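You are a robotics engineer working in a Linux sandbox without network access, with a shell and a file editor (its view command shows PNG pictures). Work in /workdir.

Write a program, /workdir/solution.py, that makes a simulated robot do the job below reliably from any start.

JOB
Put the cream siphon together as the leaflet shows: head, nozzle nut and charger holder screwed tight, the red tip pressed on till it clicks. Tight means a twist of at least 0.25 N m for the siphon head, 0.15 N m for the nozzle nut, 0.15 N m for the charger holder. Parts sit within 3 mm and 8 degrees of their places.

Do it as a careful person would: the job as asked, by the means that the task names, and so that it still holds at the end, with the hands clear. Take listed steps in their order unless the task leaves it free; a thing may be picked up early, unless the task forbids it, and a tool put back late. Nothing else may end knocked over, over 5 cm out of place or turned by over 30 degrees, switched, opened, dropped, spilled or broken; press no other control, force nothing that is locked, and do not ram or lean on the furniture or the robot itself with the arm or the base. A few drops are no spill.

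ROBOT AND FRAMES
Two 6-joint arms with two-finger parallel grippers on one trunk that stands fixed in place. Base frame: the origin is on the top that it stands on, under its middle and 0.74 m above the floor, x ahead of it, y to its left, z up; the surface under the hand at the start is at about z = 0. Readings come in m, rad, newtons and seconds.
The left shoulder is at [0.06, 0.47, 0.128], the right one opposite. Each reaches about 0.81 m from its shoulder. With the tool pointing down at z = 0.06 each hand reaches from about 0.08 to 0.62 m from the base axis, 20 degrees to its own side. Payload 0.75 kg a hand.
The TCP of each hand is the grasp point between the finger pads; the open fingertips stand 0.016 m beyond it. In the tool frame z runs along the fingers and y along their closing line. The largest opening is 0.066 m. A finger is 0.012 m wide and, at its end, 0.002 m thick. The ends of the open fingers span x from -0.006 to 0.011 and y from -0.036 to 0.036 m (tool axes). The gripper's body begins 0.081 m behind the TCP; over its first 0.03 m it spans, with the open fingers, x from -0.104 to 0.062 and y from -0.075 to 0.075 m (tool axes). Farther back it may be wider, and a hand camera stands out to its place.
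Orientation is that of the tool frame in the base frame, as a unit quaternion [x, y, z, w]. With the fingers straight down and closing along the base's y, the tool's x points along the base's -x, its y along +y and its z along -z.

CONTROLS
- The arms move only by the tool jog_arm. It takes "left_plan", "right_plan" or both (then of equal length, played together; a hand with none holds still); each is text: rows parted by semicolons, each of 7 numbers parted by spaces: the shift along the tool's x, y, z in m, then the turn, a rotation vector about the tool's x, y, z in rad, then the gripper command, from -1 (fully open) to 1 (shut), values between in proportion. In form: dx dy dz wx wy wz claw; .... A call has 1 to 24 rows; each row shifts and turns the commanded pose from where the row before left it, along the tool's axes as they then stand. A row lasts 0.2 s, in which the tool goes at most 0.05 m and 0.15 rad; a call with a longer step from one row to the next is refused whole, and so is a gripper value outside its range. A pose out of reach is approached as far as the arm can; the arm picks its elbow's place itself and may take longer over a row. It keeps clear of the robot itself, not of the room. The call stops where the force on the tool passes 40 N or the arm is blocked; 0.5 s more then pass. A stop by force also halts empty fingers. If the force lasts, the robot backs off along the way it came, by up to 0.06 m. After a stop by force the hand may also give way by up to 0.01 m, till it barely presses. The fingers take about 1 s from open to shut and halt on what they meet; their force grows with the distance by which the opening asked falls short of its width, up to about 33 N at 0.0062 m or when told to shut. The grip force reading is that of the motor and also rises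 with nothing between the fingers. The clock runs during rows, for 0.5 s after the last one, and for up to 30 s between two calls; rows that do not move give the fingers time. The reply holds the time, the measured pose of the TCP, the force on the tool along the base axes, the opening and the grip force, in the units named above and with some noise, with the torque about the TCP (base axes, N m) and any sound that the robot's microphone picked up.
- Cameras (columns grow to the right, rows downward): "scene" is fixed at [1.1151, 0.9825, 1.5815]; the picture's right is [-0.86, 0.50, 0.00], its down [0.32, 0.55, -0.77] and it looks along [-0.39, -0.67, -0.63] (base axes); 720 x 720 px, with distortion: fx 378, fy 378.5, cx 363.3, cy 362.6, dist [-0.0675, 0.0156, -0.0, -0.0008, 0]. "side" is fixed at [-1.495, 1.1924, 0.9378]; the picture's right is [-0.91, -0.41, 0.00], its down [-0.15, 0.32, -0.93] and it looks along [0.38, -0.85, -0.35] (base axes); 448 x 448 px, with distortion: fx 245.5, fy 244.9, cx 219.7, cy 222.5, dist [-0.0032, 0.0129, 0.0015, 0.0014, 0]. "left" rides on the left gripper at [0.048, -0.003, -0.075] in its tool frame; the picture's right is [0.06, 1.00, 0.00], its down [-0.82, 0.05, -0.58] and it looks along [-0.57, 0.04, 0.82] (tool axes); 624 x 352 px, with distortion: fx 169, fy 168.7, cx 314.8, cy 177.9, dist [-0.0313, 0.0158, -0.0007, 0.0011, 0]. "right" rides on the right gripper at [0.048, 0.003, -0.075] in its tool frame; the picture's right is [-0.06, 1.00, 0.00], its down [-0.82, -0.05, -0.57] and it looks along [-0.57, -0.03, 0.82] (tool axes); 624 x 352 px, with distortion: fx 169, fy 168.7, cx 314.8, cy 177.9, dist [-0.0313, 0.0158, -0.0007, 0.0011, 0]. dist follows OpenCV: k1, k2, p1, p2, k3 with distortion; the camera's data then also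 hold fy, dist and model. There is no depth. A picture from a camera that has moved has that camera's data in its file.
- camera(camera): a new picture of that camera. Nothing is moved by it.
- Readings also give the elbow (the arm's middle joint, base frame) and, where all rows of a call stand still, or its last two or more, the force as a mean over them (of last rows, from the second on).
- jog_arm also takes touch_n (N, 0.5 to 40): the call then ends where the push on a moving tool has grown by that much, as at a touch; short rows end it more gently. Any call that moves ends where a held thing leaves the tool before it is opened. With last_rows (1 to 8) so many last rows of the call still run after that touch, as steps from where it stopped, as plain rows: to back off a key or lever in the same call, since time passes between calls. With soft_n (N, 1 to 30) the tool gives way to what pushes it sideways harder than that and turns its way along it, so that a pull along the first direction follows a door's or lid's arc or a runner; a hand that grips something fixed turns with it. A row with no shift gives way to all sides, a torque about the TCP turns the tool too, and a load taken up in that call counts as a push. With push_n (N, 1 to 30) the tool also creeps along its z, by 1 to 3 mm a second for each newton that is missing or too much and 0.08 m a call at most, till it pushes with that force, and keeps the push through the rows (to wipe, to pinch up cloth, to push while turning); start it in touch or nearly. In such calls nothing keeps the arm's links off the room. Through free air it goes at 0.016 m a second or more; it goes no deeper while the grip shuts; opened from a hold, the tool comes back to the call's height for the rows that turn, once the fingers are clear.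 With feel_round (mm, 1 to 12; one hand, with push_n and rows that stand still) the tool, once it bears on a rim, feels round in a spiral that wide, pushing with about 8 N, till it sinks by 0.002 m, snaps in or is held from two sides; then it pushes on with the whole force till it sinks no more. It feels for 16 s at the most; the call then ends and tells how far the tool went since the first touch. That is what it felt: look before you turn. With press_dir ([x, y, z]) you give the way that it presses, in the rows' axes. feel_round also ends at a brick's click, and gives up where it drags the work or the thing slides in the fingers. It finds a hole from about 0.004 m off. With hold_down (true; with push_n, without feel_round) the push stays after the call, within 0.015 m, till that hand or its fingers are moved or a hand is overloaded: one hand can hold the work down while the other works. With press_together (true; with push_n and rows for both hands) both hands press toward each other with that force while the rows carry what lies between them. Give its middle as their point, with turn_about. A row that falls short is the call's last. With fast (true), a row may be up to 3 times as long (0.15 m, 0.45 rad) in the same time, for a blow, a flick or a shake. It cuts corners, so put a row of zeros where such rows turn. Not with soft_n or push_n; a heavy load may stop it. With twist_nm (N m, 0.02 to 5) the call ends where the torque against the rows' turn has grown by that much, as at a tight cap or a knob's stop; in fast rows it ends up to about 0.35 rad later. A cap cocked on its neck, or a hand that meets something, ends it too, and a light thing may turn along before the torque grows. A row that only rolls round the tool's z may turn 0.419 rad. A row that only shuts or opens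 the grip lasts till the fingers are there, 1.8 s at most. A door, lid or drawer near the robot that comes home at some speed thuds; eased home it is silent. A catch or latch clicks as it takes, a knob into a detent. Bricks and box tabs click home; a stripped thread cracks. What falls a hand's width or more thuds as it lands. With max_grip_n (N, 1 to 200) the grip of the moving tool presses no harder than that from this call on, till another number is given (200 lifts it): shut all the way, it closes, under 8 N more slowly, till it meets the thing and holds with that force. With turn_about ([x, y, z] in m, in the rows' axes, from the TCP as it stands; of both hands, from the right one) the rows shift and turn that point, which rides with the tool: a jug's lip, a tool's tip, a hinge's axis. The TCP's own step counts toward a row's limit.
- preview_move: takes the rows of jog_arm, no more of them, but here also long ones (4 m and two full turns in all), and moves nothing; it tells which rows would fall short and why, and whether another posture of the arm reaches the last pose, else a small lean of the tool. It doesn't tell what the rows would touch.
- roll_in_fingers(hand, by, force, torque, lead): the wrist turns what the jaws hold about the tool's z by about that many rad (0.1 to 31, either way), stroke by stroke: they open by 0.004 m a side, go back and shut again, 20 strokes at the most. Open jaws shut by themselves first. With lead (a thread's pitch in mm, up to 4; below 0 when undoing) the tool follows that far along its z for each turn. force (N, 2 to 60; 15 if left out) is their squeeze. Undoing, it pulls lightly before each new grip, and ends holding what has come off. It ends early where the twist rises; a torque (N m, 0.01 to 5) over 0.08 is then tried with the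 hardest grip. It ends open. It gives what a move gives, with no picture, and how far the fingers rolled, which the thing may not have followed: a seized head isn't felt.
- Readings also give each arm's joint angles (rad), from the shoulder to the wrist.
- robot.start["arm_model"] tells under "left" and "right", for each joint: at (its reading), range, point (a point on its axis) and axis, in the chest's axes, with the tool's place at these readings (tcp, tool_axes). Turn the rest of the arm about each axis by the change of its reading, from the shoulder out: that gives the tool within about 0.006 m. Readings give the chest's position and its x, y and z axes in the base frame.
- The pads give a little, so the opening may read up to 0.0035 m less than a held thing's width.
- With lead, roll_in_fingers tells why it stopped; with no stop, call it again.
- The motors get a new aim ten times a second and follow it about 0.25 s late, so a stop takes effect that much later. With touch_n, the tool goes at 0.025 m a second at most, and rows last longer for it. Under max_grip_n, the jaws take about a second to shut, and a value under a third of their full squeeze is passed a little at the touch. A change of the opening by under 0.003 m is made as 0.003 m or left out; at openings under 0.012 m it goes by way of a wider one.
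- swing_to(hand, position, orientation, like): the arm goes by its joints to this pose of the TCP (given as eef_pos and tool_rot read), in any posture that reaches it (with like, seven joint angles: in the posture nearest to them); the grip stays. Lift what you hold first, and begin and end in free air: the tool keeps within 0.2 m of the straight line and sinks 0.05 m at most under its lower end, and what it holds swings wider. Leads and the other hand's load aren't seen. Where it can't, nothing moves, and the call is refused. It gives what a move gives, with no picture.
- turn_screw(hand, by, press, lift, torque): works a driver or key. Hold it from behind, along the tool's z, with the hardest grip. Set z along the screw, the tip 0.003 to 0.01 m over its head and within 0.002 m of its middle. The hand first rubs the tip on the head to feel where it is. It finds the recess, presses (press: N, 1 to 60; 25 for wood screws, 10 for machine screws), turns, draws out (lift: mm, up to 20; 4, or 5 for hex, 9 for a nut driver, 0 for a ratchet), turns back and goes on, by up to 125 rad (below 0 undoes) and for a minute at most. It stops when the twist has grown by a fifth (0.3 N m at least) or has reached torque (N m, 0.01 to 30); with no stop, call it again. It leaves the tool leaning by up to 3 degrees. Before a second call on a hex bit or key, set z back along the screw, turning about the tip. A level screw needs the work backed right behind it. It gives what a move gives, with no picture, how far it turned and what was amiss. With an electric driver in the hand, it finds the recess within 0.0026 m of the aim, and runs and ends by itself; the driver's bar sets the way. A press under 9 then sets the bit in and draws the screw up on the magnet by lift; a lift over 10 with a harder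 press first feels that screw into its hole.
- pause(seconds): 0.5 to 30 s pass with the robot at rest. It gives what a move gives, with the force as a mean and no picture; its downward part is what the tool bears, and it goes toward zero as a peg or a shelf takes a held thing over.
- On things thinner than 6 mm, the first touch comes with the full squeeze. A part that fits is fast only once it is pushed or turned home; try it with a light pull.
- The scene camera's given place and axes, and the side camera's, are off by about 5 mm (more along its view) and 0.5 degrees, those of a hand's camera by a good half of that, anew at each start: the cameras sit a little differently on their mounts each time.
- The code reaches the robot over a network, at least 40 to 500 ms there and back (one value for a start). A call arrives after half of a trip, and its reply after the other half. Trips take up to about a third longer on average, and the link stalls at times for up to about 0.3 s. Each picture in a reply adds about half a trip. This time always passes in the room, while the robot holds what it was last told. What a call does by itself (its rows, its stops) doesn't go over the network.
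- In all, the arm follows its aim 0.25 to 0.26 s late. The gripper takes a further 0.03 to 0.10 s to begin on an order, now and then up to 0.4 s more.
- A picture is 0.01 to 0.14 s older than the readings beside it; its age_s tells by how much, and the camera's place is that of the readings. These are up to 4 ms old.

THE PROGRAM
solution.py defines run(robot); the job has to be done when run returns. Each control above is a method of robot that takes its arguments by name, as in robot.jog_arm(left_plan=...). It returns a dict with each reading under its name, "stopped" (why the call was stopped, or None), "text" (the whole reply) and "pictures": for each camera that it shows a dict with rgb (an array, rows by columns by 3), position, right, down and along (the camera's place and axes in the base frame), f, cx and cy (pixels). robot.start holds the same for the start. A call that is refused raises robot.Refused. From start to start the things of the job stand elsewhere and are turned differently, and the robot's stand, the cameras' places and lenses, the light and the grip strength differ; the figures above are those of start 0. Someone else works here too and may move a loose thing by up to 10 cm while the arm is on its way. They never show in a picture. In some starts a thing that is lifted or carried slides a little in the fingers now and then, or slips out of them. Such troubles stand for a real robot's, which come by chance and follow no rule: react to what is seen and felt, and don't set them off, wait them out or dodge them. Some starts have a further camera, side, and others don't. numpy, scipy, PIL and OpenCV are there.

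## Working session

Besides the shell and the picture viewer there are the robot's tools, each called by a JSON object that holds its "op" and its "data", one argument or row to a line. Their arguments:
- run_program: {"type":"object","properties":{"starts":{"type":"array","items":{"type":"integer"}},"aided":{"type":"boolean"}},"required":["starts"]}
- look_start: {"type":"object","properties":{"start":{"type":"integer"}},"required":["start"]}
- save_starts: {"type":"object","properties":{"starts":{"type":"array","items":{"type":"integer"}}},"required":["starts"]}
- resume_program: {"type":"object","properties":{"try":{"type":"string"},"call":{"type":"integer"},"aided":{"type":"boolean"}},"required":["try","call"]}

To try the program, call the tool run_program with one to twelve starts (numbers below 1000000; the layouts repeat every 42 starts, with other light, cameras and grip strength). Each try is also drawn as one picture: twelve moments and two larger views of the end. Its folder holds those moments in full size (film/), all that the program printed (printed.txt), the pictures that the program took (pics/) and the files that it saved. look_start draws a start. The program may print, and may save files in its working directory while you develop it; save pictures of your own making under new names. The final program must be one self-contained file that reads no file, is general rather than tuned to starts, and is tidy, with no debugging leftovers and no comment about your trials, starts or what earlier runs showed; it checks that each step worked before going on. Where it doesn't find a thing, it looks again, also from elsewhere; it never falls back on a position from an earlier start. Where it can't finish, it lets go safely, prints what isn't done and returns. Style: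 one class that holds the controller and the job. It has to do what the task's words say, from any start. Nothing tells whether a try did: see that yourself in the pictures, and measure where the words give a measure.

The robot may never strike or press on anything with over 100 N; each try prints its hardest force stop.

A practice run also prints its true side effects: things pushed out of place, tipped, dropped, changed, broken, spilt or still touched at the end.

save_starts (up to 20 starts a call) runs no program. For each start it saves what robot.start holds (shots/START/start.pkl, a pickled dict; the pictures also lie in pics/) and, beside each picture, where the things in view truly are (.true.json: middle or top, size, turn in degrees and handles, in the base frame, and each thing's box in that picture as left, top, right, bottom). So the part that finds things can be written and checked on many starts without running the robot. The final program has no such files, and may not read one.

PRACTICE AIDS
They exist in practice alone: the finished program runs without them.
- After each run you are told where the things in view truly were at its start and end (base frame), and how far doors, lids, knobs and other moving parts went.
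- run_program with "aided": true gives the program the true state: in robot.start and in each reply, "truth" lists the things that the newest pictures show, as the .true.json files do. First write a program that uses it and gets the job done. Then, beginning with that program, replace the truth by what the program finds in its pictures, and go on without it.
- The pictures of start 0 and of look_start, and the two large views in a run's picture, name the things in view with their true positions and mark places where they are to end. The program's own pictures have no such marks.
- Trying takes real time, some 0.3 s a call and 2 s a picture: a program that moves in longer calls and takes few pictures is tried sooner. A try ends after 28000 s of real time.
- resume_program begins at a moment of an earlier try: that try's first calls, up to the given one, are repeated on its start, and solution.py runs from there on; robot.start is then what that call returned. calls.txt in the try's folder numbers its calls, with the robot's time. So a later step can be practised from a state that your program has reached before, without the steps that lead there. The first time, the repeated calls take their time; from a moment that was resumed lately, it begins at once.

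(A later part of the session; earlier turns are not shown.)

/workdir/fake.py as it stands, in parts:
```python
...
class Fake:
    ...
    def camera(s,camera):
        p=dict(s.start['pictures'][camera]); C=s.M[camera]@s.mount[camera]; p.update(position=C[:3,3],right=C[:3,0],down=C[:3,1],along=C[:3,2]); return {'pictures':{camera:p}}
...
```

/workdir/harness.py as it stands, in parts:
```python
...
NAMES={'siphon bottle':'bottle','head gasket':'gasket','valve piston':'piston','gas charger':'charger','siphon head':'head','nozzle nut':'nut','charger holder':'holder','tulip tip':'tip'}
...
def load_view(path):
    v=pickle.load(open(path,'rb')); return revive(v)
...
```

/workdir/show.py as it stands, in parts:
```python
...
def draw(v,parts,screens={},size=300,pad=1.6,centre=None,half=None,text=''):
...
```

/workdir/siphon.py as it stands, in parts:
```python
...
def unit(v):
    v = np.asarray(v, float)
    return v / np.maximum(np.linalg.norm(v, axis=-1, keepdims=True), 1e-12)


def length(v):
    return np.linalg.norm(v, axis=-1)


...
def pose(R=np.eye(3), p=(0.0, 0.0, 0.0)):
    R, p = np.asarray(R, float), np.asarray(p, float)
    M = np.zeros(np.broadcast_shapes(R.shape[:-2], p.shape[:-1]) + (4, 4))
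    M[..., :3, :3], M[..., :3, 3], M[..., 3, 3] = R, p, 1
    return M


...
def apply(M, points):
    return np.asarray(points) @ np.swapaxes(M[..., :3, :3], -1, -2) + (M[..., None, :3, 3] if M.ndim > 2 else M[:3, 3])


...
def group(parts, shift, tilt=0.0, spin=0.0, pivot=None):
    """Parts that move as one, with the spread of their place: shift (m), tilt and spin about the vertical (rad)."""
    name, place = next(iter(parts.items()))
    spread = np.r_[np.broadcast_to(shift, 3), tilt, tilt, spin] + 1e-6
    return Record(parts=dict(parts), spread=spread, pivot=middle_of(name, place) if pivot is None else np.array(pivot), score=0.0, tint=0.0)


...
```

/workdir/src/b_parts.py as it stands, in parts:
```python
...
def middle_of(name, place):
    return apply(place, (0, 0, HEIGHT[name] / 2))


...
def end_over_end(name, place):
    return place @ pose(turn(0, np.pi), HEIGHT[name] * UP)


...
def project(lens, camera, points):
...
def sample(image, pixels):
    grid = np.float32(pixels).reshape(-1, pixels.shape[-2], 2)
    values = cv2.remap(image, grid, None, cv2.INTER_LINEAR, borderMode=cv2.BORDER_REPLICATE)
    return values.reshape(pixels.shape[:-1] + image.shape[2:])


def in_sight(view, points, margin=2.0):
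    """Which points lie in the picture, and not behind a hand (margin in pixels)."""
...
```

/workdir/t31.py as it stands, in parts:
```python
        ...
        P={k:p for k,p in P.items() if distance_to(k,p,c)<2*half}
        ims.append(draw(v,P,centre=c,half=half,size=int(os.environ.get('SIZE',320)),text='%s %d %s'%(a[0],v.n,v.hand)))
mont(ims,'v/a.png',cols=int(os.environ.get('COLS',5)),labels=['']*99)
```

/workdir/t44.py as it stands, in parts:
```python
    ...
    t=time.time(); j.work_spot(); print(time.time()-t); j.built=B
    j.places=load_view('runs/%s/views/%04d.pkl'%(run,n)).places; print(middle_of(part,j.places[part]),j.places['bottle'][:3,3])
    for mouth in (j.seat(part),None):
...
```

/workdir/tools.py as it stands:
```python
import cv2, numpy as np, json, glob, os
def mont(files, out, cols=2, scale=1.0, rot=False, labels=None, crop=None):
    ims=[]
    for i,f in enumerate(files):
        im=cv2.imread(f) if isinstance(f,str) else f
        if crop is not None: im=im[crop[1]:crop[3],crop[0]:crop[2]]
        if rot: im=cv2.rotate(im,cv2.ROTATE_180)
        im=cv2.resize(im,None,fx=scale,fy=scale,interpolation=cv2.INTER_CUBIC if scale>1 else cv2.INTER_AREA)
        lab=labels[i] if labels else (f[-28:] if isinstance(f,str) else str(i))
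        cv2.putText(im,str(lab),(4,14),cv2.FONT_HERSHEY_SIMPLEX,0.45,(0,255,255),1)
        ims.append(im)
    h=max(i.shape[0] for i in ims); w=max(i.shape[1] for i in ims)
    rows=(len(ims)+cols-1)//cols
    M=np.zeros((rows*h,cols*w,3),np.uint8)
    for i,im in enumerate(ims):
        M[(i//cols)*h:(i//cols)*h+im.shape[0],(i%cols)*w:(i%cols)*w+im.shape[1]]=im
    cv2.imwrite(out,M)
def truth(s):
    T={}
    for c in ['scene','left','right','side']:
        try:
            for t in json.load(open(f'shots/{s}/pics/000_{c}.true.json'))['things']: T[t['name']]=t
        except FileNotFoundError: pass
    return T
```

```bash
cd /workdir && cat show.py | head -50; for s in 8 13 18; do awk '/CHECKPOINT before_holder/{f=1} /DONE holder/{f=0} f' runs/028_start$s/log.txt | grep "match\|found\|grasp\|refit h\|TROUB" | sed -E 's/ cpu[0-9]+\]/]/; s/  +/ /g' | cut -c1-150 | head -14; done
```

```text
from harness import *
import glob
from tools import mont
def loadjob(run,cp):
    j=Dev.__new__(Dev); j.__dict__.update(pickle.load(open(f'{run}/cp_{cp}.pkl','rb'))); j.note=lambda *w:print(*[fmt(x) for x in w]); return j
def views_of(run,j=None,tag=None):
    V=[pickle.load(open(f,'rb')) for f in sorted(glob.glob(run+'/views/*.pkl'))]
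    V=[revive(v) for v in V if tag is None or v.tag==tag]
    if j: [j.place_view(v) for v in V]
    return V
def draw(v,parts,screens={},size=300,pad=1.6,centre=None,half=None,text=''):
    cols=visible_outline(v,parts,screens,1.5); uv=project(v.lens,v.camera,cols[0])
    if centre is not None:
        c=project(v.lens,v.camera,np.array(centre)); h=half/length(centre-v.camera[:3,3])*169
    elif len(uv)<3: return np.zeros((size,size,3),np.uint8)
    else: c=(uv.min(0)+uv.max(0))/2; h=max(np.ptp(uv,axis=0).max()*pad/2,15)
    k=size/2/h; at=centre if centre is not None else cols[0].mean(0)
    up=project(v.lens,v.camera,at+UP*0.001)-project(v.lens,v.camera,at); a=np.arctan2(up[0],-up[1]); R=np.array([[np.cos(a),np.sin(a)],[-np.sin(a),np.cos(a)]])*k
    im=cv2.warpAffine(v.rgb[...,::-1].copy(),np.c_[R,size/2-R@c],(size,size),flags=cv2.INTER_CUBIC); im=np.clip(255*(im/255.)**0.75,0,255).astype(np.uint8)
    for u,f in zip(uv,cols[4]): cv2.circle(im,tuple(np.round((size/2+R@(u-c))*8).astype(int)),5,(0,255,0) if f else (255,255,0),-1,cv2.LINE_AA,3)
    cv2.putText(im,text,(3,size-5),0,0.4,(255,255,255),1)
    return im
def cal(n):
    j=loadjob('cal',n); return j,views_of(j.run_dir,j,'survey')
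[502 754s] match holder [ 0.3771 -0.1337 0. ] [(0.73, -0.0), (0.72, -0.0), (0.31, -0.0), (0.73, -0.0)]
[502 754s] grasp holder right cost 1.768 tilt 1.75 [ 0.83 0.37 1.62 -0.05 1.04 0.52] 0.043
[505 759s] refit holder 0.6127 [-0.7695 0.9894 2.2302]
[508 761s] refit holder 0.5724 [-0.5204 -0.0002 0.5276]
[582 832s] TROUBLE the holder does not go onto its seat
[607 892s] match holder [ 0.3095 -0.1353 0. ] [(0.75, 0.0), (0.45, -0.1), (0.3, 0.0), (0.75, 0.0)]
[607 892s] grasp holder right cost 2.708 tilt 1.35 [ 1.02 0.13 1.98 -0.19 0.9 -2.9 ] 0.043
[611 900s] refit holder 0.8793 [ 2.3973 -0.6189 -0.9524]
[613 902s] refit holder 0.9003 [-0.2623 0.0849 -0.163 ]
[1339 2016s] match holder [ 0.3667 -0.0675 0. ] [(0.39, 0.0), (0.67, -0.0), (0.3, 0.1), (0.39, 0.0)]
[1339 2016s] grasp holder right cost 2.067 tilt 1.55 [ 0.92 0.68 1.08 -0. 1.39 0.29] 0.043
[1342 2022s] refit holder 0.726 [ 1.6103 -0.3663 -0.9065]
[1344 2024s] refit holder 0.7082 [-0.1696 -0.3205 0.209 ]
[1404 2089s] TROUBLE the holder does not go onto its seat
[1428 2152s] match holder [ 0.3102 -0.1359 0. ] [(0.36, -0.0), (0.81, 0.0), (0.31, 0.1), (0.36, -0.0)]
[1428 2152s] grasp holder right cost 2.018 tilt 1.35 [0.84 0.46 1.48 0.12 1.34 0.7 ] 0.043
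[1431 2155s] refit holder 0.8372 [ 0.9985 -0.2477 -0.8078]
[1433 2156s] refit holder 0.8421 [0.1125 0.1384 0.333 ]
[499 790s] match holder [ 0.3187 -0.2234 0. ] [(0.3, 0.0), (0.32, -0.0), (0.26, 0.0), (0.3, 0.0)]
[506 808s] match holder [ 0.3177 -0.2224 0. ] [(0.64, -0.0), (0.64, -0.0), (0.42, -0.1), (0.64, -0.0)]
[506 808s] found holder 0.6399 [ 0.3188 -0.2214 0.0228] [ 0.1706 0.9853 -0.004 ]
[510 817s] match holder [ 0.3188 -0.2214 0. ] [(0.35, 0.1), (0.36, 0.1), (0.3, 0.0), (0.35, 0.1)]
[516 830s] match holder [ 0.3169 -0.2226 0. ] [(0.64, -0.0), (0.37, -0.1), (0.35, -0.1), (0.64, -0.0)]
[516 830s] found holder 0.6396 [ 0.3188 -0.2223 0.0228] [ 0.1685 0.9856 -0.0122]
[522 846s] match holder [ 0.3188 -0.2223 0. ] [(0.29, -0.0), (0.29, -0.0), (0.28, -0.1), (0.29, -0.0)]
[529 864s] match holder [ 0.3183 -0.2236 0. ] [(0.74, 0.0), (0.73, 0.0), (0.43, -0.1), (0.74, 0.0)]
[529 864s] found holder 0.7403 [ 0.318 -0.2248 0.0221] [-0.1698 -0.9853 0.0161]
[529 864s] TROUBLE the holder is nowhere to be seen
[543 902s] match holder [ 0.318 -0.2248 0. ] [(0.32, -0.0), (0.23, -0.1), (0.25, -0.0), (0.32, -0.0)]
[550 919s] match holder [ 0.3185 -0.2227 0. ] [(0.48, -0.1), (0.49, -0.1), (0.33, -0.1), (0.48, -0.1)]
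[550 919s] match holder [ 0.3065 -0.1872 0. ] [(0.4, 1.0), (0.35, 0.1), (0.3, -0.1)]
[550 919s] match holder [ 0.3277 -0.255 0. ] [(0.27, 0.2), (0.24, -0.1), (0.39, -0.0), (0.27, 0.2)]
```

```bash
cd /workdir && cat > t51.py <<'EOF'
"""t51.py part run:from:to ... plain crops (no overlay) round the part for all views in the range"""
from show import *
import sys
ims=[]; name=sys.argv[1]
for a in sys.argv[2:]:
    a=a.split(':'); run=a[0].replace('_','_start')
    for n in range(int(a[1]),int(a[2])+1):
        f='runs/%s/views/%04d.pkl'%(run,n)
        if not os.path.exists(f): continue
        v=load_view(f); P=dict(v.places); P.update(getattr(v,'held',{}))
        c=np.array(v.truth[[k for k,b in NAMES.items() if b==name][0]]['centre']) if v.truth else middle_of(name,P[name])
        ims.append(draw(v,{name:P[name] if os.environ.get('O') else pose(p=(0,0,-9))},centre=c,half=float(os.environ.get('HALF',0.055)),size=int(os.environ.get('SIZE',240)),text='%s %d %s'%(a[0],v.n,v.hand)))
mont(ims,'v/a.png',cols=int(os.environ.get('COLS',6)),labels=['']*99)
EOF
python t51.py holder 028_8:497:508 028_13:1334:1344 028_18:494:510 028_8:543:543 028_8:542:542 028_8:645:655
```

```text
(no output)
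```

View /workdir/v/a.png

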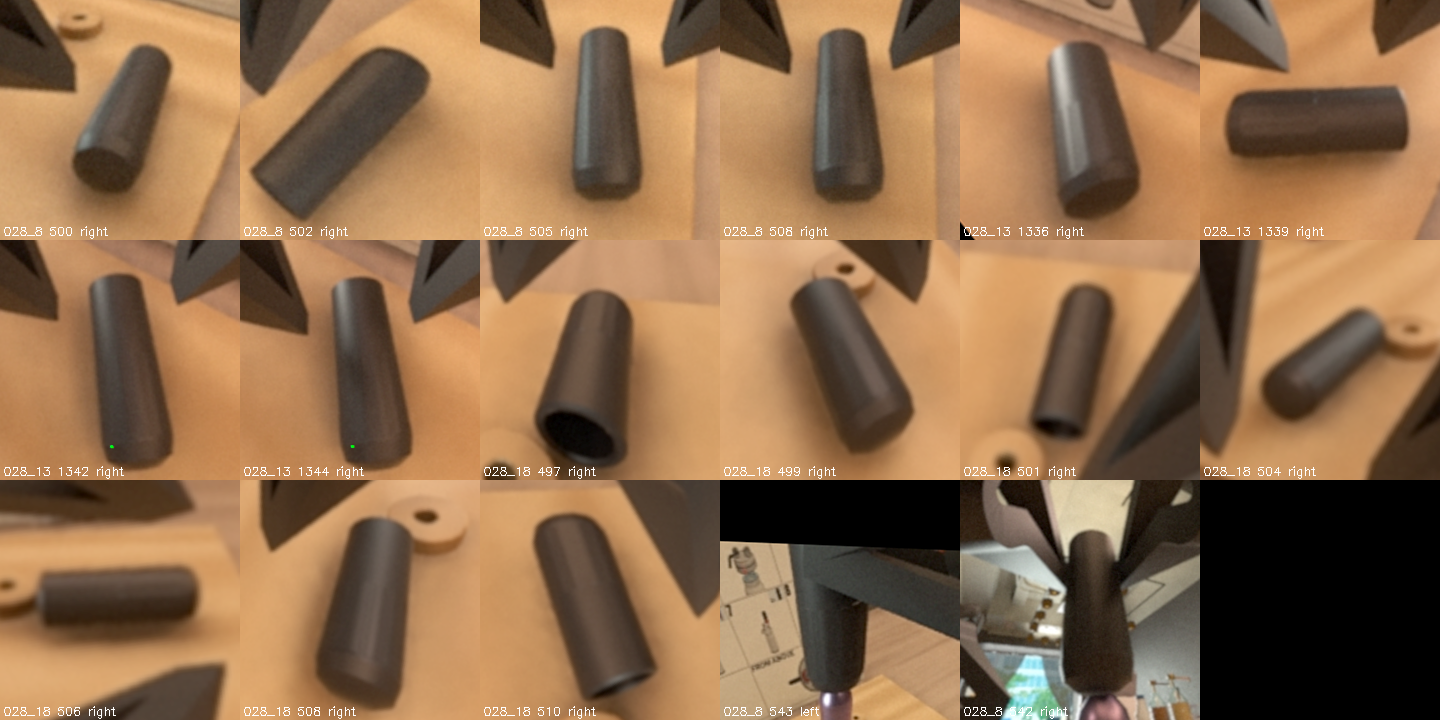

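```bash
cd /workdir && cat > t52.py <<'EOF'
from show import *
import re
def ratios(place,view):
    out=[]
    for P in (place,end_over_end('holder',place)):
        disc=apply(P,[(0,0,0)]+[(0.005*np.cos(a),0.005*np.sin(a),0) for a in range(6)]); wall=apply(P,np.outer(np.linspace(0.015,0.06,7),UP))
        toward=view.camera[:3,3]-disc[0]; facing=-unit(toward)@P[:3,2]
        if facing<0.2 or not in_sight(view,disc).all(): continue
        n=unit(toward-P[:3,2]*(toward@P[:3,2])); m=np.cross(n,P[:3,2])
        fl=[np.median(sample(view.smooth,project(view.lens,view.camera,wall+0.0133*(n*np.cos(a)+m*np.sin(a)))))+3 for a in (-0.8,-0.4,0,0.4,0.8)]
        e=np.median(sample(view.smooth,project(view.lens,view.camera,disc)))+3
        out.append('%s f%.2f d%.2f e%.0f /mid %.2f /min %.2f'%('A' if P is place else 'B',facing,length(toward),e,e/fl[2],e/min(fl)))
    return out
for d in sorted(glob.glob('runs/02[248]_start*')):
    L=[l for l in open(d+'/log.txt') if 'refit holder' in l]
    if not L: continue
    n=int(L[0][1:].split()[0]); F=[f for f in sorted(glob.glob(d+'/views/*.pkl')) if int(f[-8:-4])<=n][-3:]; V=[load_view(f) for f in F]
    P=V[-1].places['holder']; 
    G=[fit([group({'holder':p},0.004,0.06,0.15)],V[:2],{},0.0012,(8,5,3,2))[0] for p in (P,end_over_end('holder',P))]
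    print(d[5:],'%.2f %.2f'%(G[0].score,G[1].score),sum((ratios(G[0].parts['holder'],v) for v in V),[]))
EOF
python t52.py
```

```text
022_start2 0.83 0.71 ['A f0.56 d0.15 e34 /mid 0.40 /min 0.47']
022_start3 0.83 0.68 ['A f0.38 d0.12 e31 /mid 0.47 /min 0.62', 'B f0.29 d0.13 e59 /mid 0.67 /min 1.20']
022_start4 0.84 0.67 ['A f0.39 d0.14 e10 /mid 0.14 /min 0.26']
024_start1 0.87 0.75 ['A f0.47 d0.13 e11 /mid 0.12 /min 0.19']
024_start10 0.75 0.83 ['B f0.45 d0.13 e20 /mid 0.32 /min 0.40', 'A f0.30 d0.10 e52 /mid 1.19 /min 1.36']
024_start12 0.84 0.65 ['A f0.43 d0.11 e16 /mid 0.25 /min 0.31']
024_start14 0.83 0.66 []
024_start15 0.81 0.66 ['A f0.37 d0.10 e38 /mid 0.53 /min 0.60']
024_start5 0.52 0.51 ['B f0.24 d0.13 e68 /mid 0.71 /min 0.71', 'B f0.56 d0.10 e152 /mid 1.32 /min 1.32']
024_start6 0.78 0.62 ['A f0.50 d0.13 e16 /mid 0.18 /min 0.32']
024_start7 0.86 0.66 ['A f0.41 d0.12 e30 /mid 0.25 /min 0.40']
024_start9 0.78 0.61 ['A f0.54 d0.13 e11 /mid 0.14 /min 0.19', 'B f0.23 d0.13 e52 /mid 0.80 /min 0.90']
028_start11 0.80 0.63 ['B f0.51 d0.13 e59 /mid 0.92 /min 1.09']
028_start13 0.67 0.84 ['A f0.42 d0.12 e46 /mid 0.48 /min 0.72']
028_start18 0.84 0.77 ['A f0.53 d0.12 e20 /mid 0.22 /min 0.35']
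028_start19 0.82 0.64 ['A f0.39 d0.15 e21 /mid 0.25 /min 0.33', 'B f0.36 d0.13 e60 /mid 0.80 /min 1.19']
028_start21 0.70 0.67 ['A f0.36 d0.12 e35 /mid 0.60 /min 0.62', 'B f0.29 d0.12 e63 /mid 0.82 /min 1.20', 'A f0.20 d0.12 e69 /mid 1.19 /min 1.31']
028_start22 0.78 0.69 ['A f0.45 d0.14 e15 /mid 0.19 /min 0.25', 'B f0.29 d0.12 e81 /mid 1.12 /min 1.29']
028_start24 0.62 0.63 ['A f0.43 d0.13 e65 /mid 0.84 /min 1.06', 'B f0.39 d0.13 e59 /mid 1.05 /min 1.08']
028_start8 0.72 0.79 ['A f0.58 d0.13 e47 /mid 0.63 /min 0.75']
```

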